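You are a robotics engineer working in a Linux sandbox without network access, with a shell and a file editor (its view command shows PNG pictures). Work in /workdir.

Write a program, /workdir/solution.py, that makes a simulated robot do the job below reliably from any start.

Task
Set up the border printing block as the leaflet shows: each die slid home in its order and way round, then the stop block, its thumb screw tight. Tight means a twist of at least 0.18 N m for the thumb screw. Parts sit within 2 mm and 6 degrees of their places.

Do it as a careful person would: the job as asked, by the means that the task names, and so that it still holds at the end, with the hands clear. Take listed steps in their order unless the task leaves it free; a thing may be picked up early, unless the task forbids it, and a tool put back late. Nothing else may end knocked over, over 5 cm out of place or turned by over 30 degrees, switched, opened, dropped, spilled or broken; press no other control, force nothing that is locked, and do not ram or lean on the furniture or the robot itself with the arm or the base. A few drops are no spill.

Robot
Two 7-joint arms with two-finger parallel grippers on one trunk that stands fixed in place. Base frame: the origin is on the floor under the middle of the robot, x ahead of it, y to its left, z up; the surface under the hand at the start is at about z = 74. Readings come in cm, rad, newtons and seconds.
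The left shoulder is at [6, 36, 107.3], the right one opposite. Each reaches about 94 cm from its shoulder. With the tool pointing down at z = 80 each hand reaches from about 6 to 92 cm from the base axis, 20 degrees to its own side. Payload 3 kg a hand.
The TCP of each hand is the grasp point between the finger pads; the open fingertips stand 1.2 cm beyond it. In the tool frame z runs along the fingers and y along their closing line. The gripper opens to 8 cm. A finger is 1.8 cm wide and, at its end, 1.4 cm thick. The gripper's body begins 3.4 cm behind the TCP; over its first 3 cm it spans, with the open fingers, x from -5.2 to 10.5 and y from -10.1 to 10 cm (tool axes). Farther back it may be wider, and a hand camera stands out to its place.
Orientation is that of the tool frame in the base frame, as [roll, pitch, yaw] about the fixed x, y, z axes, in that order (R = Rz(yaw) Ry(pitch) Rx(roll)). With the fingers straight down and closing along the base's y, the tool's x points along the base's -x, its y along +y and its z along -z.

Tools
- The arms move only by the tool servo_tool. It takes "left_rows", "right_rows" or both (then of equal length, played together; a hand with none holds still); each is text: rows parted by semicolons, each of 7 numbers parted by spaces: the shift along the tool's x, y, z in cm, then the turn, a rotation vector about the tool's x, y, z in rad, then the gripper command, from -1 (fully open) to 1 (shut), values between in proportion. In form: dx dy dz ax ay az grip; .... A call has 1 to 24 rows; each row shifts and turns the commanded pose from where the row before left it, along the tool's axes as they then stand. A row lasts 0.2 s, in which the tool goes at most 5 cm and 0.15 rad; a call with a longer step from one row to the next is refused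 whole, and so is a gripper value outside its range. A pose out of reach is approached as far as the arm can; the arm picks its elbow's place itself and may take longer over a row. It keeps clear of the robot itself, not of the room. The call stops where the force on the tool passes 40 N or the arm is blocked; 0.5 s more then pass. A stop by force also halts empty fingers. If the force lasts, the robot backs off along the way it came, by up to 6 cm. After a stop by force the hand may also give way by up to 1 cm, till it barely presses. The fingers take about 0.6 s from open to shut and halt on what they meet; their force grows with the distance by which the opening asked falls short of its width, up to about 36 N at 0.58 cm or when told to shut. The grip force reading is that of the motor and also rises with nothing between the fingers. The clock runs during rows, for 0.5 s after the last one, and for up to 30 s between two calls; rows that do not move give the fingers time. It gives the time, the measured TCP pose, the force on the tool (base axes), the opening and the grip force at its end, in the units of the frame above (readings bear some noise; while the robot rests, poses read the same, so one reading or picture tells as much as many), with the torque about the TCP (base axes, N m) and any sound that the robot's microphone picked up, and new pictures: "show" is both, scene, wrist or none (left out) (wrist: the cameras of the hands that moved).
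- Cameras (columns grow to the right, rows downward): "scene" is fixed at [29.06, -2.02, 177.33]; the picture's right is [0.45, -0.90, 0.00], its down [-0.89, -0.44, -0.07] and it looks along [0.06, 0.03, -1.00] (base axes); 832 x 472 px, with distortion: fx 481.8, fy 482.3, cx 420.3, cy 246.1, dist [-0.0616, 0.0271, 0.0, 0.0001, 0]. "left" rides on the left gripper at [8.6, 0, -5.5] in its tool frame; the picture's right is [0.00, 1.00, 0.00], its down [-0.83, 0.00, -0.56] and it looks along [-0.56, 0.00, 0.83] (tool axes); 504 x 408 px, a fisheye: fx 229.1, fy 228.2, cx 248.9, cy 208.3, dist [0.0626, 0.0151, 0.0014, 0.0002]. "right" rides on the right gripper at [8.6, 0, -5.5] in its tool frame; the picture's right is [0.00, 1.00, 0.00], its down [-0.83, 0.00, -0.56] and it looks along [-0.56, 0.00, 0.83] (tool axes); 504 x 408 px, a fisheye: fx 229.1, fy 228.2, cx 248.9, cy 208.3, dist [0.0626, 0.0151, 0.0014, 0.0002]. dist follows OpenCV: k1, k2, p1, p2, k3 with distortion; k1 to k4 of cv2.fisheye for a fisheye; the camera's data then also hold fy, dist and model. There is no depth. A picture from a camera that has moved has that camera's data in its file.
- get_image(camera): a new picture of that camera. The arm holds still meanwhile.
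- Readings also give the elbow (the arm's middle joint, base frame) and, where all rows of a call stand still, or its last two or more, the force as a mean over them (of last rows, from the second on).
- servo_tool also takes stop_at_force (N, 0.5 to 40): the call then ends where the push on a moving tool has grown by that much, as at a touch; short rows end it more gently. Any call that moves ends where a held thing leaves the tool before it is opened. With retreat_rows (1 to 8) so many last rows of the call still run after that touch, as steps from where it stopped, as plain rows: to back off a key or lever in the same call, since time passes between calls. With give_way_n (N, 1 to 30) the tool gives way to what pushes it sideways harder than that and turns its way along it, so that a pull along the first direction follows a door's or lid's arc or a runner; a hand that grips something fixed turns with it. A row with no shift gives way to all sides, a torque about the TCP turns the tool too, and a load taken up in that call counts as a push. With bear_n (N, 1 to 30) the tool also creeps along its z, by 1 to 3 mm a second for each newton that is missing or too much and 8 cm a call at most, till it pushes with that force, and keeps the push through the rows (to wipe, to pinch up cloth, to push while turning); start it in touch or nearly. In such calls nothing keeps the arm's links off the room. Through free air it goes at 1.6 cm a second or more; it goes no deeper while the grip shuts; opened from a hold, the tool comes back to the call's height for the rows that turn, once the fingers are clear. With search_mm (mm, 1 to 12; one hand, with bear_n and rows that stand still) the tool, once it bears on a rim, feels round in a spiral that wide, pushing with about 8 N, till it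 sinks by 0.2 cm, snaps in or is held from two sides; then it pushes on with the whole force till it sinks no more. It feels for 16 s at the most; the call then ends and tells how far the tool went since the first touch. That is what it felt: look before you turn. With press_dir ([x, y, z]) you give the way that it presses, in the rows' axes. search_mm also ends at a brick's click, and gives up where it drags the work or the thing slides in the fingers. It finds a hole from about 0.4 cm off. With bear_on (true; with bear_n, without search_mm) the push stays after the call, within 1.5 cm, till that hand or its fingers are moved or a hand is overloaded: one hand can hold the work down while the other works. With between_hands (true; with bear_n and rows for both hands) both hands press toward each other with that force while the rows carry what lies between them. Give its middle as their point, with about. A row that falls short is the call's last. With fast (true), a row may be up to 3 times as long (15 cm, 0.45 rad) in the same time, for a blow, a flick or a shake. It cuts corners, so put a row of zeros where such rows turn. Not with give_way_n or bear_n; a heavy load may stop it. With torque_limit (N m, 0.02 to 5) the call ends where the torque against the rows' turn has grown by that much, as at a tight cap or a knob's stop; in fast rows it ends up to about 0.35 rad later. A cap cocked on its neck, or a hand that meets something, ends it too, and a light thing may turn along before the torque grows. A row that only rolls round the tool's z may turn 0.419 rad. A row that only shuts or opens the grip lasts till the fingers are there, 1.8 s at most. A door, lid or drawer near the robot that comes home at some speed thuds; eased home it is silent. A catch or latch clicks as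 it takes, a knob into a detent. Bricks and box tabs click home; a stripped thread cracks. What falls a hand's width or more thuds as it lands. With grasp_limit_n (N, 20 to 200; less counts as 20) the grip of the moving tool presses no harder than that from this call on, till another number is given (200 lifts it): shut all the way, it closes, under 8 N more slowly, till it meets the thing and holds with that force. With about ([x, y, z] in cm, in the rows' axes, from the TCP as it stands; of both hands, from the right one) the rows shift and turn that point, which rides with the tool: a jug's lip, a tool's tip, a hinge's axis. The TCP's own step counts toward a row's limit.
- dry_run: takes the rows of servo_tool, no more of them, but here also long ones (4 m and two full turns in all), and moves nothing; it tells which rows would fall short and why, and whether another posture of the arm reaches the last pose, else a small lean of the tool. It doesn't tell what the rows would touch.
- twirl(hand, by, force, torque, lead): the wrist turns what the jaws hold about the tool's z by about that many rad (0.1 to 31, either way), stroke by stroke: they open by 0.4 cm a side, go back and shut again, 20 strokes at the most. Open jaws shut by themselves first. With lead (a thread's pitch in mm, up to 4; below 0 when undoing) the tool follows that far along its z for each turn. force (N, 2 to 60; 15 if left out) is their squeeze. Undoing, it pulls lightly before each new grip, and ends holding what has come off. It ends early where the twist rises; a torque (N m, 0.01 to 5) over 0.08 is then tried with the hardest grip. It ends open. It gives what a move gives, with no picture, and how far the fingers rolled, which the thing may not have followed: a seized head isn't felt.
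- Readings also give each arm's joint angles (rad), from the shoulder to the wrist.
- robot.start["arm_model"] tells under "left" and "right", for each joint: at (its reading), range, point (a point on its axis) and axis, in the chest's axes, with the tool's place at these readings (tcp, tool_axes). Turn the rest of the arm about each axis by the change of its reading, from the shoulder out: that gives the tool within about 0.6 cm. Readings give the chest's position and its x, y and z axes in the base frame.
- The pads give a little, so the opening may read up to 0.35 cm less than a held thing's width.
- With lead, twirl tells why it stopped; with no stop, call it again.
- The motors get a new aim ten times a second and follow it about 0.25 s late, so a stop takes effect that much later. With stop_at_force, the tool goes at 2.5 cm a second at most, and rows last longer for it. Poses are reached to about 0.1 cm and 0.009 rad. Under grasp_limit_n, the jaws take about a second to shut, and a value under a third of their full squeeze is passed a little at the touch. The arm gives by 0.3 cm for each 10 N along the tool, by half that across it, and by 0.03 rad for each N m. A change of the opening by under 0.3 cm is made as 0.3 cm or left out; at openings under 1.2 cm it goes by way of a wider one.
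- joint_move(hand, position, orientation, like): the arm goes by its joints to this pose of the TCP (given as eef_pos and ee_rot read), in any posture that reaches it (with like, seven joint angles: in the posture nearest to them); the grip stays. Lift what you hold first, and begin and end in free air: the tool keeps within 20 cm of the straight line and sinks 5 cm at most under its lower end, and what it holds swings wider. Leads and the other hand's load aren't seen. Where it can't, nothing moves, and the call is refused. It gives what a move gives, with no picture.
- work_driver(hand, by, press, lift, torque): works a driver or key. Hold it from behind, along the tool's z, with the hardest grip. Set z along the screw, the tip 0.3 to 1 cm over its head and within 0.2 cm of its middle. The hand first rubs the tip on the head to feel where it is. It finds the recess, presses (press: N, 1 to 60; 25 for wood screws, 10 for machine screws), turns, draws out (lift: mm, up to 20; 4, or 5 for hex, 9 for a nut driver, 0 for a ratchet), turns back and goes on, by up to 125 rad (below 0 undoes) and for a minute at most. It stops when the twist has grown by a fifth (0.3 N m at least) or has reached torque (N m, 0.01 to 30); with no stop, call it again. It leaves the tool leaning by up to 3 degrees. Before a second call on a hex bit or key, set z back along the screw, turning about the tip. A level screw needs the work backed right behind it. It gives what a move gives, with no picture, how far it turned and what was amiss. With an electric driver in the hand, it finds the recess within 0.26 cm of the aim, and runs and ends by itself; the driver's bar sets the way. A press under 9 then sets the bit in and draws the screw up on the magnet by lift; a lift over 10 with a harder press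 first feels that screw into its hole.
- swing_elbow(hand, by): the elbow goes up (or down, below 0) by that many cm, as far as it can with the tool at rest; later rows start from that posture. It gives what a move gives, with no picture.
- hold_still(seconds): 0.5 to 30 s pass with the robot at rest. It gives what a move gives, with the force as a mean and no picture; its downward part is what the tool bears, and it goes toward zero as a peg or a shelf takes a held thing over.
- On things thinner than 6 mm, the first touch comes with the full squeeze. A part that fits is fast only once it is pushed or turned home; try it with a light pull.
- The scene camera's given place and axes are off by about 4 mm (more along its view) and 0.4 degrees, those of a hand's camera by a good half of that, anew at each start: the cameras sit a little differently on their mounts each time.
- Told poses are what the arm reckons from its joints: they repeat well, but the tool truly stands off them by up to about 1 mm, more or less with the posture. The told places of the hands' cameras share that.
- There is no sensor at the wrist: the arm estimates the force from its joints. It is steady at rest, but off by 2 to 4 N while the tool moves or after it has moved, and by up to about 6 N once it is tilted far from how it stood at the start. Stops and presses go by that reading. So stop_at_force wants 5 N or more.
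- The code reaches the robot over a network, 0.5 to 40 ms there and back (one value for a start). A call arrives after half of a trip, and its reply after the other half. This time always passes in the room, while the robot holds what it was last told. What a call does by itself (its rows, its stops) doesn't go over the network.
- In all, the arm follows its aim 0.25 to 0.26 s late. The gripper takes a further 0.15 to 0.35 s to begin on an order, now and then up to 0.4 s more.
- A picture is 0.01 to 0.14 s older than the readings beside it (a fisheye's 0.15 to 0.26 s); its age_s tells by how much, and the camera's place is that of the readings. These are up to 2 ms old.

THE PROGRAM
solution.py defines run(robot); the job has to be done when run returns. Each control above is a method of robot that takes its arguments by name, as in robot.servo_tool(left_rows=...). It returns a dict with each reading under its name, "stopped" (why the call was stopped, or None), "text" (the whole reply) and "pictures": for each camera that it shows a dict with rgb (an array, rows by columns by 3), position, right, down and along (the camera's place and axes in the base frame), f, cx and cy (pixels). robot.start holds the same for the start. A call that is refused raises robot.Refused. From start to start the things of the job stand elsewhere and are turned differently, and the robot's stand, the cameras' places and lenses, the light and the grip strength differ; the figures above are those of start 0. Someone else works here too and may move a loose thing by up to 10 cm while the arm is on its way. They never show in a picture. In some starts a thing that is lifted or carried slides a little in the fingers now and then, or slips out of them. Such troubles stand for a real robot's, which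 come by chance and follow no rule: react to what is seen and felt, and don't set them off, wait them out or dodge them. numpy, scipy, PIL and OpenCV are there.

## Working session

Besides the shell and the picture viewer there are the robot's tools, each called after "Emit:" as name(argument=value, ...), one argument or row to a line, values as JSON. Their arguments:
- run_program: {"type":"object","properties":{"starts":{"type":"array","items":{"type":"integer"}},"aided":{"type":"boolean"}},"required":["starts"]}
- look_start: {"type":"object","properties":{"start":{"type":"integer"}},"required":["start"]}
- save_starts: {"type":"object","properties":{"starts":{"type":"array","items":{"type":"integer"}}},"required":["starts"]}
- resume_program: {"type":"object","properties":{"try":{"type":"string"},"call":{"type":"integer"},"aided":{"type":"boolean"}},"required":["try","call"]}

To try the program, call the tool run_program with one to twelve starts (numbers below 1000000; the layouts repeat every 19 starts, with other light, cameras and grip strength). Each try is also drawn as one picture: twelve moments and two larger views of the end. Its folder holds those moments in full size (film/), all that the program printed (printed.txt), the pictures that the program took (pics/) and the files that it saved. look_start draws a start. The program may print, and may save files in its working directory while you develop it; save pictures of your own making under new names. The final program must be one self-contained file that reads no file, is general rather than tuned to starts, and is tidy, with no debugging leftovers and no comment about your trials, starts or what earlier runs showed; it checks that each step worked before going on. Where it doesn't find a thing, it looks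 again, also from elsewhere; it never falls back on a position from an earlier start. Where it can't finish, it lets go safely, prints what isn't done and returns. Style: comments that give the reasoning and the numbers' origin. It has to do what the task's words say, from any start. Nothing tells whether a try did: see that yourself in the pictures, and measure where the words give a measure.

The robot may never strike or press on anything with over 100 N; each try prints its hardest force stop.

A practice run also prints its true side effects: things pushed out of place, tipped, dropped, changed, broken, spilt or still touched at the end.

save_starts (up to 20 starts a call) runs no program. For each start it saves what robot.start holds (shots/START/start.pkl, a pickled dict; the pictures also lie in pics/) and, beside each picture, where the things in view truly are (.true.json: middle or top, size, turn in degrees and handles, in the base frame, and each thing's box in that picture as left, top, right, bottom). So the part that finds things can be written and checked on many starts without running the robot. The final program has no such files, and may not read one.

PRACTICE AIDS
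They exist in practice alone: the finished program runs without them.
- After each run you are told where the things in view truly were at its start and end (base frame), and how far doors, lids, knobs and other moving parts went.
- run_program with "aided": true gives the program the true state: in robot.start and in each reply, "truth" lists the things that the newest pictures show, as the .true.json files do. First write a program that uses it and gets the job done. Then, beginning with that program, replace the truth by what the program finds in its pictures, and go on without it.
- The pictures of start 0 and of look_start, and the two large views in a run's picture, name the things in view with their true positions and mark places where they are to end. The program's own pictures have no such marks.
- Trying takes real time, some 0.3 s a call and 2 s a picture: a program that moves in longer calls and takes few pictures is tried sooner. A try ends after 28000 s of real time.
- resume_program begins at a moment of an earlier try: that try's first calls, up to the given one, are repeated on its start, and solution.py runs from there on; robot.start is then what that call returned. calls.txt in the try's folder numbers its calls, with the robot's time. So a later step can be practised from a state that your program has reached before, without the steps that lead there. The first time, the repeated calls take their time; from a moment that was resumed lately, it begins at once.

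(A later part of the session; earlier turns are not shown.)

Emit:
run_program(
  starts=[0,3],
  aided=true,
)

```text
start 0: the program ran to its end; ended at 74 s after 44 calls; force stops 0; side effects: none; picture: runs/008_start0/film.png
truly, at the start (base frame, cm): lotus die middle [48.3, -21.5, 76.2], turned 141.0 degrees; fish die middle [40.9, 16.7, 76.2], turned -114.0 degrees; elephant die middle [39.7, -26.4, 76.2], turned 4.0 degrees; leaf die middle [39.2, 1.3, 76.2], turned -129.0 degrees; sun die middle [48.0, 25.8, 76.2], turned 96.0 degrees; stop block middle [63.3, -25.0, 75.5], turned -121.0 degrees; thumb screw middle [38.6, 8.4, 76.1], turned -86.0 degrees; printing block leaflet middle [80.4, -2.1, 87.3], turned -93.0 degrees; die holder middle [49.5, 1.0, 76.0], turned -90.0 degrees; grey project board middle [46.5, 1.0, 74.4], turned -90.0 degrees; screw rest middle [39.5, 29.0, 75.7], turned -90.0 degrees
truly, at the end (base frame, cm): lotus die middle [48.3, -21.5, 76.2], turned 141.0 degrees; fish die middle [40.9, 16.7, 76.2], turned -114.0 degrees; elephant die middle [39.7, -26.4, 76.2], turned 4.0 degrees; leaf die middle [39.2, 1.3, 76.2], turned -129.0 degrees; sun die middle [48.0, 25.8, 76.2], turned 96.0 degrees; stop block middle [63.3, -25.0, 75.5], turned -121.0 degrees; thumb screw middle [38.6, 8.4, 76.1], turned -86.0 degrees; printing block leaflet middle [80.4, -2.1, 87.3], turned -93.0 degrees; die holder middle [49.5, 1.0, 76.0], turned -90.0 degrees; grey project board middle [46.5, 1.0, 74.4], turned -90.0 degrees; screw rest middle [39.5, 29.0, 75.7], turned -90.0 degrees
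un
    _run(_R(robot))
    ~~~~^^^^^^^^^^^
  File "solution.py", line 1643, in run
    Job(robot).run()
    ~~~~~~~~~~~~~~^^
  File "solution.py", line 1624, in run
    self.prepare()
    ~~~~~~~~~~~~^^
  File "solution.py", line 1360, in prepare
    for slot, (name, flipped) in enumerate(self.read_order()):
                                           ~~~~~~~~~~~~~~~^^
  File "solution.py", line 1376, in read_order
    print("The leaflet shows:", ", ".join(n + " (upside down)" * flipped for n, flipped in order))
                                ~~~~~~~~~^^^^^^^^^^^^^^^^^^^^^^^^^^^^^^^^^^^^^^^^^^^^^^^^^^^^^^^^
  File "solution.py", line 1376, in <genexpr>
    print("The leaflet shows:", ", ".join(n + " (upside down)" * flipped for n, flipped in order))
                                              ~~~~~~~~~~~~~~~~~^~~~~~~~~
TypeError: can't multiply sequence by non-int of type 'numpy.bool'

clock 74.0 calls 44 views 15

start 3: the program ran to its end; ended at 74 s after 44 calls; force stops 0; side effects: none; picture: runs/008_start3/film.png
truly, at the start (base frame, cm): lotus die middle [38.2, -35.6, 76.2], turned -104.0 degrees; fish die middle [29.3, 9.9, 76.1], turned -82.0 degrees; elephant die middle [44.2, -25.6, 76.2], turned 155.0 degrees; leaf die middle [38.1, 9.4, 76.2], turned -120.0 degrees; sun die middle [57.4, -3.3, 76.2], turned 117.0 degrees; stop block middle [56.7, -31.5, 75.5], turned -156.0 degrees; thumb screw middle [59.4, 5.1, 76.1], turned 83.0 degrees; die holder middle [49.5, -4.0, 76.0], turned -90.0 degrees; grey project board middle [46.5, -4.0, 74.4], turned -90.0 degrees; screw rest middle [39.5, 24.0, 75.7], turned -90.0 degrees; printing block leaflet middle [78.2, -5.2, 87.3], turned -84.0 degrees
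truly, at the end (base frame, cm): lotus die middle [38.2, -35.6, 76.2], turned -104.0 degrees; fish die middle [29.3, 9.9, 76.1], turned -82.0 degrees; elephant die middle [44.2, -25.6, 76.2], turned 155.0 degrees; leaf die middle [38.1, 9.4, 76.2], turned -120.0 degrees; sun die middle [57.4, -3.3, 76.2], turned 117.0 degrees; stop block middle [56.7, -31.5, 75.5], turned -156.0 degrees; thumb screw middle [59.4, 5.1, 76.1], turned 83.0 degrees; printing block leaflet middle [78.2, -5.2, 87.3], turned -84.0 degrees; die holder middle [49.5, -4.0, 76.0], turned -90.0 degrees; grey project board middle [46.5, -4.0, 74.4], turned -90.0 degrees; screw rest middle [39.5, 24.0, 75.7], turned -90.0 degrees
un
    _run(_R(robot))
    ~~~~^^^^^^^^^^^
  File "solution.py", line 1643, in run
    Job(robot).run()
    ~~~~~~~~~~~~~~^^
  File "solution.py", line 1624, in run
    self.prepare()
    ~~~~~~~~~~~~^^
  File "solution.py", line 1360, in prepare
    for slot, (name, flipped) in enumerate(self.read_order()):
                                           ~~~~~~~~~~~~~~~^^
  File "solution.py", line 1376, in read_order
    print("The leaflet shows:", ", ".join(n + " (upside down)" * flipped for n, flipped in order))
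                                ~~~~~~~~~^^^^^^^^^^^^^^^^^^^^^^^^^^^^^^^^^^^^^^^^^^^^^^^^^^^^^^^^
  File "solution.py", line 1376, in <genexpr>
    print("The leaflet shows:", ", ".join(n + " (upside down)" * flipped for n, flipped in order))
                                              ~~~~~~~~~~~~~~~~~^~~~~~~~~
TypeError: can't multiply sequence by non-int of type 'numpy.bool'

clock 73.7 calls 44 views 15
```

```bash
cd /workdir; wc -l dev/p*.py dev/tail.py; cat dev/build.sh; cat dev/p0_head.py dev/p1_shapes.py
```

```text
    9 dev/p0_head.py
  286 dev/p1_shapes.py
  510 dev/p2_vision.py
  228 dev/p3_motion.py
  610 dev/p4_job.py
   67 dev/tail.py
 1710 total
cd /workdir/dev
if [ "$1" = final ]; then cat p0_head.py p1_shapes.py p2_vision.py p3_motion.py p4_job.py > ../solution.py; else cat p0_head.py p1_shapes.py p2_vision.py p3_motion.py p4_job.py tail.py > ../solution.py; fi
cd /tmp && python -c "exec(open('/workdir/solution.py').read())" && wc -l /workdir/solution.py
"""Sets up the border printing block."""
import collections
import functools
import itertools

import cv2
import numpy as np
from scipy import ndimage
from scipy.spatial.transform import Rotation

# --------------------------------------------------------------------------------------------------
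# Small geometry
# --------------------------------------------------------------------------------------------------

EX, EY, EZ = np.eye(3)
DOWN = np.diag([-1.0, 1.0, -1.0])       # fingers straight down, closing along the base's y


def unit(v):
    return v / (np.linalg.norm(v, axis=-1, keepdims=True) + 1e-12)


def turn(axis, degrees):
    return Rotation.from_rotvec(np.asarray(axis, float) * np.radians(degrees)).as_matrix()


def rotvec(R):
    return Rotation.from_matrix(R).as_rotvec()


def heading(v):
    """Direction of a vector seen from above, in degrees."""
    return np.degrees(np.arctan2(v[1], v[0]))


def angle(a, b):
    return np.degrees(np.arccos(np.clip(unit(a) @ unit(b), -1, 1)))


class Pose:
    """A place and an orientation. a @ b chains poses; a(points) maps points out of the frame a."""

    def __init__(self, p=(0, 0, 0), R=np.eye(3)):
        self.p, self.R = np.array(p, float), np.array(R, float)

    def __matmul__(self, other):
        return Pose(self(other.p), self.R @ other.R)

    def __call__(self, points):
        return np.asarray(points, float) @ self.R.T + self.p

    def inv(self):
        return Pose(-self.p @ self.R, self.R.T)

    def moved(self, shift):
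        """Shifted along the base's axes."""
        return Pose(self.p + shift, self.R)

    def nudged(self, twist):
        """Shifted and turned (cm, rad) along its own axes."""
        return self @ Pose(twist[:3], Rotation.from_rotvec(twist[3:]).as_matrix())


# --------------------------------------------------------------------------------------------------
# Shapes. The sizes are measured on close pictures of the kit, to about 0.3 mm.
# --------------------------------------------------------------------------------------------------

class Shape:
    """A union of upright prisms, with points sampled on its edges and on its faces."""

    def __init__(self, spacing):
        self.spacing = spacing
        self.solids, self._edges, self._faces = [], [], []
        self.seen = None        # how many of the solids can block a view; None: all

    def line(self, a, b, side1=EZ, side2=EZ, smooth=False):
        """An edge between faces with these normals; a smooth one shows only as a silhouette."""
        a, b = np.array(a, float), np.array(b, float)
        n = max(1, round(np.linalg.norm(b - a) / self.spacing))
        for t in (np.arange(n) + 0.5) / n:
            self._edges.append([*(a + (b - a) * t), *unit(b - a), *side1, *side2, smooth])

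    def outline(self, xy, z):
        for a, b in zip(xy, np.roll(xy, -1, 0)):
            self.line([*a, z], [*b, z])

    def prism(self, xy, z0, z1, paint, smooth=False, base=True):
        """xy runs anticlockwise. base is False where the prism grows out of another without a seam."""
        xy = np.array(xy, float)
        step = np.roll(xy, -1, 0) - xy
        normals = unit(np.c_[step[:, 1], -step[:, 0], np.zeros(len(xy))])
        offsets = (normals[:, :2] * xy).sum(1)
        self.solids.append((np.vstack([normals, EZ, -EZ]), np.r_[offsets, z1, -z0]))

        def cells(lo, hi):
            n = max(1, round((hi - lo) / self.spacing))
            return lo + (np.arange(n) + 0.5) * (hi - lo) / n, (hi - lo) / n

        zs, dz = cells(z0, z1)
        for a, d, n, n_next in zip(xy, step, normals, np.roll(normals, -1, 0)):
            self.line([*a, z1], [*(a + d), z1], n, EZ)
            if base:
                self.line([*a, z0], [*(a + d), z0], n, -EZ)
            self.line([*(a + d), z0], [*(a + d), z1], n, n_next, smooth)
            ss, ds = cells(0, np.linalg.norm(d))
            self._faces += [[*(a + unit(d) * s), z, *n, ds * dz, paint] for s in ss for z in zs]
        (xs, dx), (ys, dy) = (cells(lo, hi) for lo, hi in zip(xy.min(0), xy.max(0)))
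        for q in itertools.product(xs, ys):
            if (normals[:, :2] @ q < offsets).all():
                self._faces += [[*q, z1, *EZ, dx * dy, paint], [*q, z0, *-EZ, dx * dy, paint]]

    def box(self, x0, x1, y0, y1, z0, z1, paint, base=True):
        y0, y1 = sorted((y0, y1))
        self.prism([(x0, y0), (x1, y0), (x1, y1), (x0, y1)], z0, z1, paint, base=base)

    def patch(self, points, paint):
        """Level points that only tell what colour to expect there."""
        self._faces += [[*q, *EZ, self.spacing ** 2, paint] for q in points]

    def finish(self, R=np.eye(3)):
        """Turns the samples into arrays, and the whole shape by R."""
        e, f = np.array(self._edges), np.array(self._faces)
        f = f[self.distance(f[:, :3] + 0.03 * f[:, 3:6]) > 0]       # drop faces that lie inside
        f = f[np.random.default_rng(0).permutation(len(f))]         # so any first few are a fair sample
        self.solids = [(normals @ R.T, offsets) for normals, offsets in self.solids]
        self.edge, self.tangent, self.side1, self.side2 = (e[:, i:i + 3] @ R.T for i in (0, 3, 6, 9))
        self.smooth = e[:, 12] > 0
        self.face, self.normal = f[:, :3] @ R.T, f[:, 3:6] @ R.T
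        self.area, self.paint = f[:, 6], f[:, 7].astype(int)
        self.low, self.high = self.edge.min(0), self.edge.max(0)
        self.middle = (self.low + self.high) / 2
        return self

    def distance(self, points):
        """Distance of points from the shape, below 0 inside; near corners it errs on the short side."""
        return np.min([(points @ normals.T - offsets).max(-1) for normals, offsets in self.solids], 0)

    def hides(self, points, eye):
        """Which of the points the shape hides from the eye (all in the shape's frame)."""
        ray = eye - points
        start = points + 0.06 * unit(ray)
        hidden = np.zeros(len(points), bool)
        for normals, offsets in self.solids[:self.seen]:
            rate = ray @ normals.T
            t = (offsets - 0.015 - start @ normals.T) / np.where(rate == 0, 1e-9, rate)
            hidden |= np.where(rate < 0, t, 0).max(1) < np.where(rate >= 0, t, 1).min(1)
        return hidden


def circle(radius, n, x=0.0, y=0.0):
    a = np.arange(n) * 2 * np.pi / n
    return np.c_[x + radius * np.cos(a), y + radius * np.sin(a)]


def mirrored(half):
    return half + [(-x, y) for x, y in half[::-1] if x]


# Outlines of the motifs in mm, traced from the dies: x to the right, y up as the motif stands upright.
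MOTIFS = {
    "lotus": [mirrored([(0, 13.2), (2.4, 8.5), (3.5, 3.7), (10.6, 6.7), (9.3, -0.8), (14.6, -3.6),
                        (11.5, -7.2), (3.5, -7.4), (0, -4.8)]),
              mirrored([(0, -11.3), (4, -10.8), (10.4, -8.8), (10.8, -10.9), (3, -13.6)])],
    "fish": [[(y, x) for x, y in mirrored([(0, -14.9), (4.4, -12.8), (6.3, -10.1), (7.5, -6.8), (7.3, 2),
                                           (3.7, 8), (3.9, 10), (6.1, 14.2), (0, 13.4)])]],
    "elephant": [[(-14.3, 8.4), (-14.3, 0.9), (-11.6, -1.1), (-7.1, 0.1), (-2.6, -0.8), (-2.4, -8.5),
                  (1.2, -8.5), (1.6, -2.3), (5.8, -2.3), (8.6, -8.6), (11.8, -8.4), (11, -2.6),
                  (14.7, -2.7), (13.3, 3.1), (8.3, 6.1), (-0.8, 6.1), (-5.8, 7.9), (-8.8, 6.6),
                  (-10.2, 2.8), (-11.6, 8.4)]],
    "leaf": [mirrored([(0, 13.2), (1.5, 12.2), (3.6, 7.8), (5.9, 4.8), (7.1, 0.4), (6.1, -4.3),
                       (1.3, -7.9), (0.7, -12.7)])],
    "sun": [circle(1, 24) * np.tile([12.6, 7.3], 12)[:, None]],
}
DIES = list(MOTIFS)
PAINTS = DIES + ["dark wood", "light wood", "brass", "glare", "black", "paper", "mat", "table"]
DARK_WOOD, LIGHT_WOOD, BRASS, GLARE, BLACK, PAPER, MAT, TABLE = range(len(DIES), len(PAINTS))

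DIE_LENGTH, DIE_WIDTH, DIE_HEIGHT, FOOT_WIDTH = 3.19, 2.78, 2.71, 3.77
STOP_LENGTH, STOP_WIDTH, STOP_HEIGHT, STOP_HOLE = 5.8, 3.8, 1.5, 1.41
HEAD_RADIUS, HEAD_TOP, NECK, TIP = 1.3, 1.58, 0.62, -1.57       # along the screw, from its middle
# The holder: x runs from the closed end to the open bay, z up from its underside.
FLOOR, END_WALL, LIP_END, LIP_TOP, HOLE = 1.4, -10.6, 5.4, 2.3, 9.75
MAT_LENGTH, MAT_WIDTH, MAT_THICKNESS = 68.0, 33.0, 0.8


def in_motif(name, xy):
    """Which of the points (cm, on a die's top) lie on the motif."""
    outlines = [np.float32(o) / 10 for o in MOTIFS[name]]
    return np.array([any(cv2.pointPolygonTest(o, (float(x), float(y)), False) > 0 for o in outlines)
                     for x, y in xy])


def die_shape(name):
    """Origin under the middle of the foot; x runs along the channel, the foot stands out in y."""
    s, a, f, c = Shape(0.28), DIE_LENGTH / 2, FOOT_WIDTH / 2, 0.2
    s.prism([(c - a, -f), (a - c, -f), (a, c - f), (a, f - c), (a - c, f), (c - a, f), (-a, f - c),
             (-a, c - f)], 0, 0.55, DARK_WOOD)
    s.box(-a, a, -DIE_WIDTH / 2, DIE_WIDTH / 2, 0.55, DIE_HEIGHT, DARK_WOOD, base=False)
    if name != "sun":       # the sun's rays are too fine to serve as edges
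        for o in MOTIFS[name]:
            s.outline(np.array(o) / 10, DIE_HEIGHT + 0.09)
    s.finish()
    top = np.flatnonzero(s.face[:, 2] == DIE_HEIGHT)
    motif = top[in_motif(name, s.face[top, :2])]
    s.paint[motif] = PAINTS.index(name)
    s.area[motif] *= 3      # it alone tells the dies apart, so it weighs more
    return s


def stop_shape():
    """Origin in its middle. Its edges are bevelled, so its outline shows 0.4 mm inside its size."""
    s, (a, b, c) = Shape(0.35), np.array([STOP_LENGTH, STOP_WIDTH, STOP_HEIGHT]) / 2 - 0.04
    s.box(-a, a, -b, b, -c, c, LIGHT_WOOD)
    s.outline(circle(0.34, 14, STOP_HOLE), STOP_HEIGHT / 2)
    s.patch([(x, y, STOP_HEIGHT / 2) for x, y in circle(0.15, 10, STOP_HOLE)], DARK_WOOD)
    return s.finish()


def screw_shape():
    s = Shape(0.22)
    s.prism(circle(HEAD_RADIUS, 28), NECK, HEAD_TOP, BRASS, smooth=True)
    s.prism(circle(0.27, 8), TIP, NECK, BRASS, smooth=True)
    s.finish().middle = EZ * (NECK + HEAD_TOP) / 2      # the head is what shows from afar
    return s


def holder_shape():
    s = Shape(0.5)
    s.box(-11.6, 11.55, -2.8, 2.8, 0, FLOOR, LIGHT_WOOD)
    s.box(-11.6, END_WALL, -2.8, 2.8, FLOOR, 2.38, LIGHT_WOOD, base=False)
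    for side in (1, -1):
        s.box(LIP_END, 11.4, 2.03 * side, 2.8 * side, FLOOR, 1.7, LIGHT_WOOD)
        s.box(END_WALL, LIP_END, 2.03 * side, 2.8 * side, FLOOR, 2.07, LIGHT_WOOD, base=False)
        lip = [(END_WALL, 1.46), (4.66, 1.46), (LIP_END, 1.8), (LIP_END, 2.8), (END_WALL, 2.8)]
        s.prism([(x, y * side) for x, y in lip[::side]], 2.07, LIP_TOP, BRASS, base=False)
        for x in (-9.2, -2.6, 4.0):     # rivets
            s.outline(circle(0.18, 8, x, 2.4 * side), LIP_TOP + 0.03)
    s.outline(circle(0.32, 12, HOLE), FLOOR)
    return s.finish()


def rest_shape():
    s = Shape(0.5)
    s.prism(circle(2.4, 24), 0, 1.8, BLACK, smooth=True)
    return s.finish()


def mat_shape():
    """Origin in the middle of its top. It is known by its rim: grey within, the table's wood without."""
    s, a, b = Shape(1.5), MAT_LENGTH / 2, MAT_WIDTH / 2
    s.solids.append((np.vstack([np.eye(3), -np.eye(3)]), np.array([a, b, -0.01, a, b, MAT_THICKNESS])))
    s.outline(np.array([(-a, -b), (a, -b), (a, b), (-a, b)]), 0)
    for x, y in itertools.product(np.arange(-38.25, 39, 1.5), np.arange(-20.25, 21, 1.5)):
        out = max(abs(x) - a, abs(y) - b)
        if 0.5 < abs(out) < 4:
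            s.patch([(x, y, 0)], TABLE if out > 0 else MAT)
    return s.finish()


SHEET_WIDTH, SHEET_LENGTH = 42.0, 30.6
SHEET = turn(EX, 60)        # the leaflet leans back by 30 degrees; axes: right, up the sheet, out of it


def leaflet_shape():
    """Origin in the middle of its lower edge, y away from the reader. It is known by that edge."""
    s, a = Shape(1.2), SHEET_WIDTH / 2
    s.solids.append((np.vstack([np.eye(3), -np.eye(3)]), np.array([a, SHEET_LENGTH, -0.01, a, 0, 6])))
    s.outline(np.array([(-a, 0), (a, 0), (a, SHEET_LENGTH), (-a, SHEET_LENGTH)]), 0)
    for x, y in itertools.product(np.arange(-26.4, 27, 1.2), np.arange(-3, 12, 1.2)):
        if abs(x) < a and y > 0:
            s.patch([(x, y, 0)], PAPER)
        elif y < 3:
            s.patch([np.array([x, y, 0]) @ SHEET], TABLE)
    return s.finish(SHEET)


@functools.lru_cache(maxsize=None)
def hand_shape(opening):
    """The gripper in its tool frame, after the robot's description and its pictures."""
    s, w = Shape(0.6), opening / 2
    for side in (1, -1):
        s.box(-0.9, 0.9, side * w, side * (w + 1.4), -0.6, 1.2, BLACK)
        s.box(-1.0, 1.0, side * (w + 0.2), side * (w + 2.0), -1.5, -0.6, BLACK)
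        s.box(-1.1, 1.1, side * (w + 0.2), side * (w + 2.6), -3.4, -1.5, BLACK)
    s.spacing = 1.6
    s.box(-5.2, 3.0, -10.2, 10.2, -11, -3.4, BLACK)
    s.seen = len(s.solids)      # what follows is behind the lens
    s.box(3.0, 10.5, -2.6, 2.6, -10, -3.4, BLACK)
    s.prism(circle(6, 8), -26, -11, BLACK)
    return s.finish()


SHAPES = {name: die_shape(name) for name in DIES}
SHAPES.update(stop=stop_shape(), screw=screw_shape(), holder=holder_shape(), rest=rest_shape(),
              mat=mat_shape(), leaflet=leaflet_shape())
```

```bash
cd /workdir; cat dev/p2_vision.py
```

```text
# --------------------------------------------------------------------------------------------------
# Pictures
# --------------------------------------------------------------------------------------------------

TABLE_Z = 74.0                          # from the task
MAT_Z = TABLE_Z + MAT_THICKNESS

# A colour is taken as (lightness, red - green, yellow - blue) of its logarithm, with the grey mat as
# zero, which takes out exposure and cast. Mean and spread of each material, measured on pictures.
TO_COLOUR = np.float32([[1 / 3, 1 / 3, 1 / 3], [1, -1, 0], [0.5, 0.5, -1]])
COLOURS = np.float32([
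    [[-0.45, 0.90, 0.56], [0.40, 0.20, 0.15]],      # lotus
    [[-0.15, -0.38, -0.55], [0.35, 0.14, 0.18]],    # fish
    [[-0.22, 0.53, 0.74], [0.35, 0.09, 0.18]],      # elephant
    [[-0.30, -0.42, 0.23], [0.35, 0.18, 0.10]],     # leaf
    [[-0.22, 0.23, 1.05], [0.40, 0.07, 0.32]],      # sun
    [[-1.05, 0.32, 0.34], [0.40, 0.12, 0.16]],      # dark wood
    [[-0.12, 0.23, 0.43], [0.33, 0.04, 0.09]],      # light wood
    [[-0.35, 0.25, 0.88], [0.50, 0.08, 0.26]],      # brass
    [[0.35, 0.13, 0.55], [0.20, 0.06, 0.14]],       # glare on brass
    [[-1.00, 0.01, -0.01], [0.30, 0.04, 0.05]],     # black
    [[0.45, 0.04, 0.09], [0.25, 0.03, 0.05]],       # paper
    [[-0.08, 0.00, 0.00], [0.25, 0.035, 0.055]],    # mat
    [[0.22, 0.12, 0.25], [0.22, 0.03, 0.055]]])     # table


class View:
    """One picture of a hand's camera, with what is needed to compare shapes with it."""

    def __init__(self, picture, hand, grippers, mounts, things):
        self.hand, self.mounts = hand, mounts
        self.grippers = grippers    # (shape, pose) of both hands
        self.things = things        # name: pose of all that is known, kept up to date by the caller
        self.rgb = np.asarray(picture["rgb"], np.float32)
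        u, _, vt = np.linalg.svd(np.array([picture[k] for k in ("right", "down", "along")], float).T)
        self.told = Pose(picture["position"], u @ vt)
        self.focal = np.array([picture["f"], picture["fy"]])
        self.centre = np.array([picture["cx"], picture["cy"]])
        self.lens = np.r_[np.asarray(picture["dist"], float)[::-1], 1]
        self._covered = {}

    def forget(self):
        """Drops what was worked out before the mat or the camera's seat was known."""
        self._covered = {}
        for name in ("rays", "usable", "colour", "evidence"):
            self.__dict__.pop(name, None)

    @property
    def camera(self):
        return self.told.nudged(self.mounts[self.hand])

    def pixels(self, q):
        """Pixels of points given in the camera's frame, by OpenCV's fisheye model."""
        r = np.hypot(q[..., 0], q[..., 1]) + 1e-6
        theta = np.arctan2(r, q[..., 2])
        return q[..., :2] * (theta * np.polyval(self.lens, theta * theta) / r)[..., None] * self.focal + self.centre

    def rays(self):
        """Direction (base axes) of every second pixel."""
        h, w = self.rgb.shape[:2]
        xy = (np.stack(np.meshgrid(np.arange(0, w, 2), np.arange(0, h, 2)), -1) + 0.5 - self.centre) / self.focal
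        r, grid = np.linalg.norm(xy, axis=-1) + 1e-9, np.linspace(0, 1.6, 200)
        theta = np.interp(r, grid * np.polyval(self.lens, grid * grid), grid)
        return np.dstack([xy * (np.sin(theta) / r)[..., None], np.cos(theta)]) @ self.camera.R.T

    def enlarged(self, small):
        return cv2.resize(np.float32(small), self.rgb.shape[1::-1], interpolation=cv2.INTER_LINEAR)

    def in_lens(self):
        """The fisheye's picture ends 268 pixels from its middle."""
        inside = np.zeros(self.rgb.shape[:2], np.uint8)
        cv2.circle(inside, tuple(int(c) for c in self.centre), 266, 1, -1)
        return cv2.erode(inside, np.ones((5, 5)), borderValue=0) > 0

    def covered_by(self, shape, pose):
        """The pixels in which a shape appears."""
        if self._covered.get(shape, (None,))[0] is not pose:
            eye, rays = pose.inv()(self.camera.p), self.rays @ pose.R
            axis = unit(shape.middle - eye)
            cone = (unit(shape.edge - eye) @ axis).min()
            near = rays @ axis > (cone - 0.01 if cone > 0.1 else -1)
            near[near] = shape.hides(eye + 300 * rays[near], eye)
            self._covered[shape] = pose, self.enlarged(near) > 0.2
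        return self._covered[shape][1]

    def others(self, shape):
        return [(SHAPES[n], pose) for n, pose in self.things.items() if n != "mat" and SHAPES[n] is not shape]

    def telling(self, shape):
        """The pixels whose colour says something about this shape: not those of known look-alikes."""
        mask = self.usable
        for other, pose in self.others(shape):
            if not (other is SHAPES["holder"] and DARK_WOOD == np.median(shape.paint)):
                mask = mask & ~self.covered_by(other, pose)
        return mask

    def usable(self):
        return self.in_lens & ~np.any([self.covered_by(*gripper) for gripper in self.grippers], 0)

    def colour(self):
        """The colours with the light taken out; mat and table serve as grey cards, place by place."""
        raw = np.log(cv2.GaussianBlur(self.rgb, (0, 0), 0.6) + 4) @ TO_COLOUR.T
        small = raw[::2, ::2]
        ground = self.camera.p + self.rays * ((MAT_Z - self.camera.p[2]) / np.minimum(self.rays[..., 2:], -0.01))
        known = self.usable[::2, ::2]
        if "mat" not in self.things:       # until the mat is found, the bluer pixels are taken for it
            known = known & (np.linalg.norm(ground[..., :2] - (52, 0), axis=-1) < 45)
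            on_mat = small[..., 2] < np.percentile(small[known, 2], [12, 88]).mean()
        else:
            out = (np.abs(self.things["mat"].inv()(ground)[..., :2]) - (MAT_LENGTH / 2, MAT_WIDTH / 2)).max(-1)
            on_mat = out < 0
            known = known & ((out < -1) | ((out > 1.5) & (out < 4.5)))
        light = small - np.where(on_mat[..., None], np.float32(0), np.float32([0.29, 0.115, 0.24]))
        typical = np.median(light[known if known.sum() > 50 else self.usable[::2, ::2]], 0)
        light -= typical
        plain = np.float32(known & (np.abs(light) < (0.6, 0.06, 0.12)).all(-1))
        local = cv2.GaussianBlur(light * plain[..., None], (0, 0), 12)
        local /= cv2.GaussianBlur(plain, (0, 0), 12)[..., None] + 0.03
        return raw - typical - self.enlarged(local)

    def evidence(self):
        """For each material and pixel: 1 if it surely is that material, -1 if surely not, 0 if unseen."""
        z = (self.colour[None] - COLOURS[:, None, None, 0]) / COLOURS[:, None, None, 1]
        # Heavy tails (Student's t), since glare, shade and blur throw single pixels far off.
        likely = -5.5 * np.log1p((z * z).sum(-1) / 8) - np.log(COLOURS[:, 1].prod(1))[:, None, None]

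        def odds(own, alike=()):
            rivals = [j for j in range(len(PAINTS)) if j not in own and j not in alike]
            return np.tanh((likely[list(own)].max(0) - likely[rivals].max(0)) / 2)

        # Sheen and shade blur the materials within a family, so such a mix-up counts as half right.
        motifs, brass = range(len(DIES)), (BRASS, GLARE)
        of_die, of_warm = odds([*motifs, DARK_WOOD], brass), odds([LIGHT_WOOD, *brass], motifs)
        out = [(odds([k], brass) + of_die) / 2 for k in (*motifs, DARK_WOOD)]
        out += [(odds(own, motifs) + of_warm) / 2 for own in ([LIGHT_WOOD], brass, brass)]
        out += [odds([k]) for k in (BLACK, PAPER, MAT, TABLE)]
        return np.array(out) * self.usable

    def colours_at(self, points):
        uv = np.float32(self.pixels(self.camera.inv()(points)))
        return cv2.remap(self.colour, uv[None, :, 0], uv[None, :, 1], cv2.INTER_LINEAR)[0]

    def sample(self, uv):
        uv = np.float32(uv)
        return cv2.remap(self.rgb, uv[..., 0], uv[..., 1], cv2.INTER_CUBIC)

    def edges(self, shape, pose):
        """The shape's edge points that this picture shows, and their directions (base frame)."""
        camera = self.camera
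        eye = pose.inv()(camera.p)
        a, b = (((eye - shape.edge) * side).sum(1) > 0 for side in (shape.side1, shape.side2))
        i = np.flatnonzero(np.where(shape.smooth, a != b, a | b))
        i = i[~shape.hides(shape.edge[i], eye)]
        points = pose(shape.edge[i])
        ok = self.shows(points, shape)
        return points[ok], shape.tangent[i[ok]] @ pose.R.T

    def shows(self, points, own):
        """Which of these points of the shape own lie in the picture with nothing else in front."""
        camera = self.camera
        u, v = self.pixels(camera.inv()(points)).round().astype(int).T
        ok = self.in_lens[v.clip(0, self.rgb.shape[0] - 1), u.clip(0, self.rgb.shape[1] - 1)]
        for shape, pose in self.grippers + self.others(own):
            back = pose.inv()
            ok &= ~shape.hides(back(points), back(camera.p))
        return ok

    def find_edges(self, uv, normal, reach):
        """Looks across each predicted edge for the colour step: its offset (pixels) and its height."""
        steps = np.arange(-reach - 1, reach + 1.01, 0.5)
        across = uv[:, None] + steps[:, None] * normal[:, None]
        along = normal[:, None, ::-1] * (-1, 1)
        profile = sum(self.sample(across + s * along) for s in (-1, 0, 1)) / 3
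        g = np.linalg.norm(profile[:, 2:] - profile[:, :-2], axis=2)
        peak = (g[:, 1:-1] >= g[:, 2:]) & (g[:, 1:-1] > g[:, :-2])
        merit = np.where(peak, g[:, 1:-1] * np.exp(-(steps[2:-2] / reach) ** 2), 0)
        j, rows = merit.argmax(1) + 1, np.arange(len(uv))
        a, b, c = g[rows, j - 1], g[rows, j], g[rows, j + 1]
        offset = steps[j + 1] + 0.5 * np.clip(0.5 * (a - c) / (a - 2 * b + c - 1e-9), -0.5, 0.5)
        return offset, np.where(merit.max(1) > 0, b, 0)

    def edge_errors(self, shape, pose, reach):
        """For each visible edge point: the point, pixels per cm across the edge, offset and trust."""
        points, tangents = self.edges(shape, pose)
        if len(points) < 8:
            return np.zeros((0, 3)), np.zeros((0, 3)), np.zeros(0), np.zeros(0)
        back = self.camera.inv()
        uv = self.pixels(back(points))
        J = np.stack([self.pixels(back(points + 0.01 * e)) - uv for e in np.eye(3)], -1) / 0.01
        normal = unit(np.einsum("nij,nj->ni", J, tangents))[:, ::-1] * (-1, 1)
        offset, height = self.find_edges(uv, normal, reach)
        trust = (height > 3) * (height / (height + 12)) ** 2 / (1 + (offset / (0.35 * reach)) ** 2)
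        return points, np.einsum("ni,nij->nj", normal, J), offset, trust


def colour_match(views, shape, places, turns, samples=None):
    """Lays the shape over the pictures in many poses at once.

    Gives for each pose the pixels that bear it out less those that speak against it, and all its pixels.
    """
    face, normal, area, paint = (a[:samples] for a in (shape.face, shape.normal, shape.area, shape.paint))
    net, total = np.zeros((2, len(places)))
    for view in views:
        camera, (h, w) = view.camera, view.usable.shape
        usable = view.telling(shape)
        for i in range(0, len(places), 2000):
            part = slice(i, i + 2000)
            M = np.float32(turns[part].transpose(0, 2, 1) @ camera.R)
            q = np.float32(face) @ M + np.float32(camera.inv()(places[part]))[:, None]
            facing = -(np.float32(normal) @ M * q).sum(-1).clip(None, 0)
            uv = view.pixels(q) + 0.5
            u, v = uv[..., 0].clip(0, w - 1).astype(int), uv[..., 1].clip(0, h - 1).astype(int)
            size = area * facing / (q * q).sum(-1) ** 1.5 * usable[v, u]
            net[part] += (size * view.evidence[paint, v, u]).sum(1)
            total[part] += size.sum(1)
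    return net, total


def align(views, shape, pose, spread, rounds=5, axes=np.eye(3)):
    """Improves a rough pose by colours alone: tries poses around it and closes in on the best.

    spread: how far it may be off along and about the given axes (cm, rad).
    """
    def poses(x):
        turns = Rotation.from_rotvec(x[:, 3:] @ axes.T).as_matrix() @ pose.R
        return pose(shape.middle) + x[:, :3] @ axes.T - turns @ shape.middle, turns

    rng = np.random.default_rng(1)
    mean, spread = np.zeros(6), np.array(spread, float)
    for _ in range(rounds):
        x = mean + spread * rng.normal(size=(160, 6))
        x[0] = mean
        net, _ = colour_match(views, shape, *poses(x), 400)
        if np.ptp(net) == 0:
            break
        best = x[np.argsort(-net)[:14]]
        mean, spread = best.mean(0), 0.7 * best.std(0) + 0.3 * spread
    return Pose(*(a[0] for a in poses(mean[None])))


# How far a pose may be off along and about the thing's own axes (cm, rad).
FREE = (1, 1, 1, 0.3, 0.3, 0.3)
FLAT = (1, 1, 0.02, 0.002, 0.002, 0.3)


def fit_edges(views, things, reaches=(5, 4, 3, 2, 2, 1.5), calibrate=False):
    """Least squares on the edges. things: (shape, pose, sigmas) each; gives their better poses.

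    Each picture may be off by a little, as the arm's told poses are. With calibrate, the cameras' seats
    on the hands are found too (the task gives about 2.5 mm and 0.25 degrees for them).
    """
    hands = sorted({v.hand for v in views}) if calibrate else []
    sigma = np.concatenate([t[2] for t in things] + [[0.04] * 3 + [0.001] * 3] * len(views)
                           + [[0.25] * 3 + [0.004] * 3] * len(hands))
    x = np.zeros((len(sigma) // 6, 6))
    first_mount = len(things) + len(views)
    for k, hand in enumerate(hands):
        x[first_mount + k] = views[0].mounts[hand]
    told = [view.told for view in views]
    for reach in reaches:
        H, b = np.diag(sigma ** -2), -x.ravel() * sigma ** -2
        for (i, view), (j, (shape, start, _)) in itertools.product(enumerate(views), enumerate(things)):
            view.told = told[i].nudged(x[len(things) + i])
            pose, camera = start.nudged(x[j]), view.camera
            points, G, offset, trust = view.edge_errors(shape, pose, reach)
            view.told = told[i]
            A = np.zeros((len(points), len(x), 6))
            A[:, j] = np.c_[G @ start.R, np.cross(points - pose.p, G) @ start.R]
            A[:, len(things) + i] = -np.c_[G @ camera.R, np.cross(points - camera.p, G) @ camera.R]
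            if calibrate:
                A[:, first_mount + hands.index(view.hand)] = A[:, len(things) + i]
            A, weight = A.reshape(len(points), x.size), trust / 0.6 ** 2        # edges to 0.6 pixels
            H += A.T @ (A * weight[:, None])
            b += A.T @ (weight * offset)
        x += np.linalg.solve(H, b).reshape(x.shape)
        for k, hand in enumerate(hands):
            views[0].mounts[hand] = x[first_mount + k].copy()
    return [start.nudged(x[j]) for j, (_, start, _) in enumerate(things)]


def edge_match(views, shape, pose):
    """The share of the shape's visible edges that the pictures show where they should be."""
    trust = np.concatenate([view.edge_errors(shape, pose, 2.5)[3] for view in views])
    return trust.sum() / (len(trust) + 10)


def colour_share(views, shape, pose):
    """How well the colours bear out a pose, -1 to 1; 0.4 where look-alikes cover it all."""
    net, total = colour_match(views, shape, pose.p[None], pose.R[None])
    return (net[0] + 0.4 * 5e-4) / (total[0] + 5e-4)


# --------------------------------------------------------------------------------------------------
# Finding things
# --------------------------------------------------------------------------------------------------

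def ground_height(mat, points):
    on_mat = (np.abs(mat.inv()(points)[..., :2]) < (MAT_LENGTH / 2, MAT_WIDTH / 2)).all(-1)
    return np.where(on_mat, MAT_Z, TABLE_Z)


def standing(shape, place, R):
    """The pose in which the shape, turned by R, stands with its middle over this point of the ground."""
    return Pose(place - [*(R @ shape.middle)[:2], (shape.edge @ R[2]).min()], R)


def scan(views, shape, places, turns, samples):
    """Colour match, -1 to 1, of the shape standing at each place in each orientation."""
    offsets = np.array([standing(shape, np.zeros(3), R).p for R in turns])
    origins, R = (places[:, None] + offsets).reshape(-1, 3), np.tile(turns, (len(places), 1, 1))
    net, total = colour_match(views, shape, origins, R, samples)
    doubt = 0.15 * total.max() + 1e-9       # a place that is hardly seen earns no credit
    return ((net - 0.5 * doubt) / (total + doubt)).reshape(len(places), len(turns))


def grid(x0, x1, y0, y1, step, z):
    x, y = np.meshgrid(np.arange(x0, x1, step), np.arange(y0, y1, step), indexing="ij")
    return np.dstack([x, y, np.full_like(x, z, dtype=float)])


def peaks(score, count, apart):
    """Flat indices of the highest local maxima of a score over a grid."""
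    i = np.flatnonzero((score == ndimage.maximum_filter(score, apart)) & (score > -0.45))
    return i[np.argsort(-score.ravel()[i])][:count]


def find_upright(views, name, area, z, yaws, step):
    """Finds a large thing that stands flat at height z within area (x0, x1, y0, y1)."""
    shape = SHAPES[name]
    places = grid(*area, step, z)
    turns = np.array([turn(EZ, yaw) for yaw in yaws])
    score = scan(views, shape, places.reshape(-1, 3), turns, 150)
    found = []
    for i in peaks(score.max(1).reshape(places.shape[:2]), 2, 5):
        for R in turns[np.argsort(-score[i])[:3]]:
            pose = standing(shape, places.reshape(-1, 3)[i], R)
            pose = align(views, shape, pose, (step, step, 0, 0, 0, 0.1), 7)
            found.append((colour_match(views, shape, pose.p[None], pose.R[None])[0][0], pose))
    if not found:
        return None
    return fit_edges(views, [(shape, max(found, key=lambda f: f[0])[1], FLAT)])[0]


def postures(name):
    """The ways a loose part can lie, as turns from upright; the usual one comes first."""
    if name == "screw":
        return [turn(EY, 90), turn(EY, 180), np.eye(3)]
    if name == "stop":
        return [np.eye(3), turn(EX, 90), turn(EY, 90)]
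    # On a long side a die rests on the rim of its foot, which tips it by 13 degrees.
    return [np.eye(3), turn(EY, 90), turn(EY, -90), turn(EX, 103), turn(EX, -103), turn(EY, 180)]


TOP_GRID = grid(-1.45, 1.5, -1.25, 1.3, 0.1, DIE_HEIGHT + 0.07).reshape(-1, 3)
MOTIF_MASKS = {name: in_motif(name, TOP_GRID[:, :2]) for name in DIES}


def motif_correlation(name, colours, seen=slice(None)):
    """Correlation, in shape and hue, of colours sampled on TOP_GRID with the motif on dark wood."""
    weights = (0.5, 1, 1)       # lightness varies most with the light
    expected = MOTIF_MASKS[name][seen, None] * (COLOURS[DIES.index(name), 0] - COLOURS[DARK_WOOD, 0])
    a, b = ((c - c.mean(0)) * weights for c in (colours[seen], expected))
    return (a * b).sum() / np.sqrt(((a * a).sum() + 0.005 * len(a)) * (b * b).sum() + 1e-9)


def motif_match(views, name, pose):
    """How clearly a die's top shows this motif this way round; nearer pictures count for more."""
    points, total, weight = pose(TOP_GRID), 0, 1e-9
    for view in views:
        to_eye = view.camera.p - points.mean(0)
        seen = view.shows(points, SHAPES[name])
        if seen.mean() > 0.5 and angle(to_eye, pose.R[:, 2]) < 75:
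            w = seen.mean() * (to_eye @ pose.R[:, 2]) / np.linalg.norm(to_eye) ** 3
            total, weight = total + w * motif_correlation(name, view.colours_at(points), seen), weight + w
    return total / weight


def merit(views, name, pose):
    """How well a pose explains the pictures, by colours, edges and, for a die, the motif."""
    value = 0.6 * colour_share(views, SHAPES[name], pose) + edge_match(views, SHAPES[name], pose)
    return value + (0.5 * motif_match(views, name, pose) if name in DIES else 0)


def levelled(name, pose, mat):
    """The part laid level on the mat or the table, as near as may be to this pose.

    Also gives the freedom left to a part that lies so, and whether the ground under it is even.
    """
    shape, up = SHAPES[name], pose.R[2]
    axis = np.eye(3)[np.abs(up).argmax()] * np.sign(up[np.abs(up).argmax()])
    if name == "screw" and abs(up[2]) < 0.7:        # lying on its rim: any roll is the same
        pose = pose @ Pose(R=turn(EZ, heading(up)))
        up, axis = pose.R[2], EX
    R = pose.R @ turn(unit(np.cross(axis, up)), angle(axis, up))
    points = standing(shape, pose(shape.middle), R)(shape.edge)
    under = ground_height(mat, points[points[:, 2] < points[:, 2].min() + 0.1])
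    level = standing(shape, np.r_[pose(shape.middle)[:2], np.median(under)], R)
    return level, np.r_[np.where(axis, 0.03, 1), np.where(axis, 0.3, 0.002)], np.ptp(under) == 0


def find_part(views, name, area, mat, taken=(), any_posture=False):
    """Searches an area for a loose part. Gives candidates as (merit, pose), the best first.

    taken: middles of other parts, which are passed over.
    """
    shape = SHAPES[name]
    ways = postures(name) if any_posture else postures(name)[:1 + (name == "screw")]
    places = grid(*area, 0.7, 0)
    places[..., 2] = ground_height(mat, places)
    rough = np.array([turn(EZ, yaw) @ ways[0] for yaw in (0, 90)])
    score = scan(views, shape, places.reshape(-1, 3), rough, 100).max(1).reshape(places.shape[:2])
    for other in taken:
        score[np.linalg.norm(places[..., :2] - other[:2], axis=-1) < 1.8] = -1
    turns = np.array([turn(EZ, yaw) @ way for way in ways for yaw in range(0, 360, 15)])
    starts = []
    for place in places.reshape(-1, 3)[peaks(score, 7, 7)]:
        around = place + grid(-0.5, 0.6, -0.5, 0.6, 0.5, 0).reshape(-1, 3)
        net = scan(views, shape, around, turns, 300).reshape(len(around), len(ways), -1)
        for w, way in enumerate(net.transpose(1, 0, 2)):
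            i, j = np.unravel_index(way.argmax(), way.shape)
            starts.append((way[i, j], standing(shape, around[i], turns[w * way.shape[1] + j])))
    starts.sort(key=lambda s: -s[0])
    found = []
    for share, pose in starts[:6 if any_posture else 3]:
        if share > starts[0][0] - 0.3:
            found.append(refine(views, name, pose, mat))
    return sorted(found, key=lambda f: -f[0])


def twins(name, pose):
    """Poses that look much alike: a die turned on its foot, the stop block or the screw end for end."""
    if name == "screw":
        head = Pose(SHAPES[name].middle)
        return [pose, pose @ head @ Pose(R=turn(EX, 180)) @ head.inv()]
    if name == "stop" and pose.R[2, 2] < -0.5:      # its hole goes right through: it has no wrong side
        pose = pose @ Pose(R=turn(EX, 180))
    return [pose @ Pose(R=turn(EZ, yaw)) for yaw in range(0, 360, 180 if name == "stop" else 90)]


def refine(views, name, pose, mat):
    """From a rough pose of a loose part to the best fit near it. Gives (merit, pose).

    On even ground a part lies level unless it leans on something, so there that reading is preferred.
    """
    shape = SHAPES[name]

    def fitted(start, sigmas):
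        fit = fit_edges(views, [(shape, start, sigmas)])[0]
        return merit(views, name, fit), fit

    def best(fits):
        return max(fits, key=lambda fit: fit[0])

    rough = align(views, shape, pose, (0.4, 0.4, 0.3, 0.15, 0.15, 0.15))
    free = best(fitted(start, FREE) for start in [pose] + twins(name, rough))
    level = align(views, shape, levelled(name, free[1], mat)[0], (0.3, 0.3, 0, 0, 0, 0.1), 4)
    level = best(fitted(*levelled(name, start, mat)[:2]) for start in twins(name, level))
    free = best([free, fitted(level[1], FREE)])
    return level if level[0] + 0.08 * levelled(name, level[1], mat)[2] > free[0] else free


def believable(name, score, pose):
    """Right fits score over 0.9 for a die whose motif shows, else over 0.55; wrong ones far less."""
    return score > (0.8 if name in DIES and pose.R[2, 2] > 0.7 else 0.5)


def fit_held(views, name, pose, closing):
    """A part between the fingers can only slide along the pads and swing about their closing line."""
    shape = SHAPES[name]
    frame = Pose(pose(shape.middle), closing)
    best = None
    for rough in (pose, align(views, shape, pose, (0.3, 0, 0.3, 0, 0.15, 0), axes=closing)):
        across = np.abs(frame.R[:, 1] @ rough.R) > 0.9
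        sigmas = np.r_[np.where(across, 0.1, 1), np.where(across, 0.3, 0.1 if name == "screw" else 0.006)]
        fit = fit_edges(views, [(shape, rough, sigmas)])[0]
        score = merit(views, name, fit)
        if best is None or score > best[0] + 0.02:
            best = score, fit
    return best


def read_leaflet(view, leaflet):
    """Reads the drawing "from above": the dies from the closed end on, and which are upside down.

    The drawing shows the holder at 0.8 of its size, 10.2 cm right of the sheet's middle and 4.85 up it.
    """
    points = grid(-12.5, 7.5, -3, 3, 0.1, 0)
    on_sheet = (leaflet @ Pose(R=SHEET))(0.8 * points + (10.2, 4.85, 0)).reshape(-1, 3)
    drawing = view.colours_at(on_sheet).reshape(points.shape) * np.float32([0.5, 1, 1])
    found = []
    for name in DIES:
        contrast = (COLOURS[DIES.index(name), 0] - COLOURS[DARK_WOOD, 0]) * (0.5, 1, 1)
        upright = np.float32(ndimage.gaussian_filter(1.0 * MOTIF_MASKS[name].reshape(30, 26), 0.7)[..., None] * contrast)
        up, down = (cv2.matchTemplate(drawing, np.ascontiguousarray(t), cv2.TM_CCOEFF_NORMED)
                    for t in (upright, upright[::-1, ::-1]))
        either = np.maximum(up, down)
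        flipped = name != "sun" and down.max() > up.max() + 0.02      # the sun is the same both ways
        found.append((either.max(1).argmax() * 0.1, either.max(), name, flipped))
    found.sort()
    pitch = np.diff([f[0] for f in found])
    if min(f[1] for f in found) > 0.4 and np.abs(pitch - DIE_LENGTH).max() < 0.6:
        return [(name, flipped) for _, _, name, flipped in found]
    return None
```

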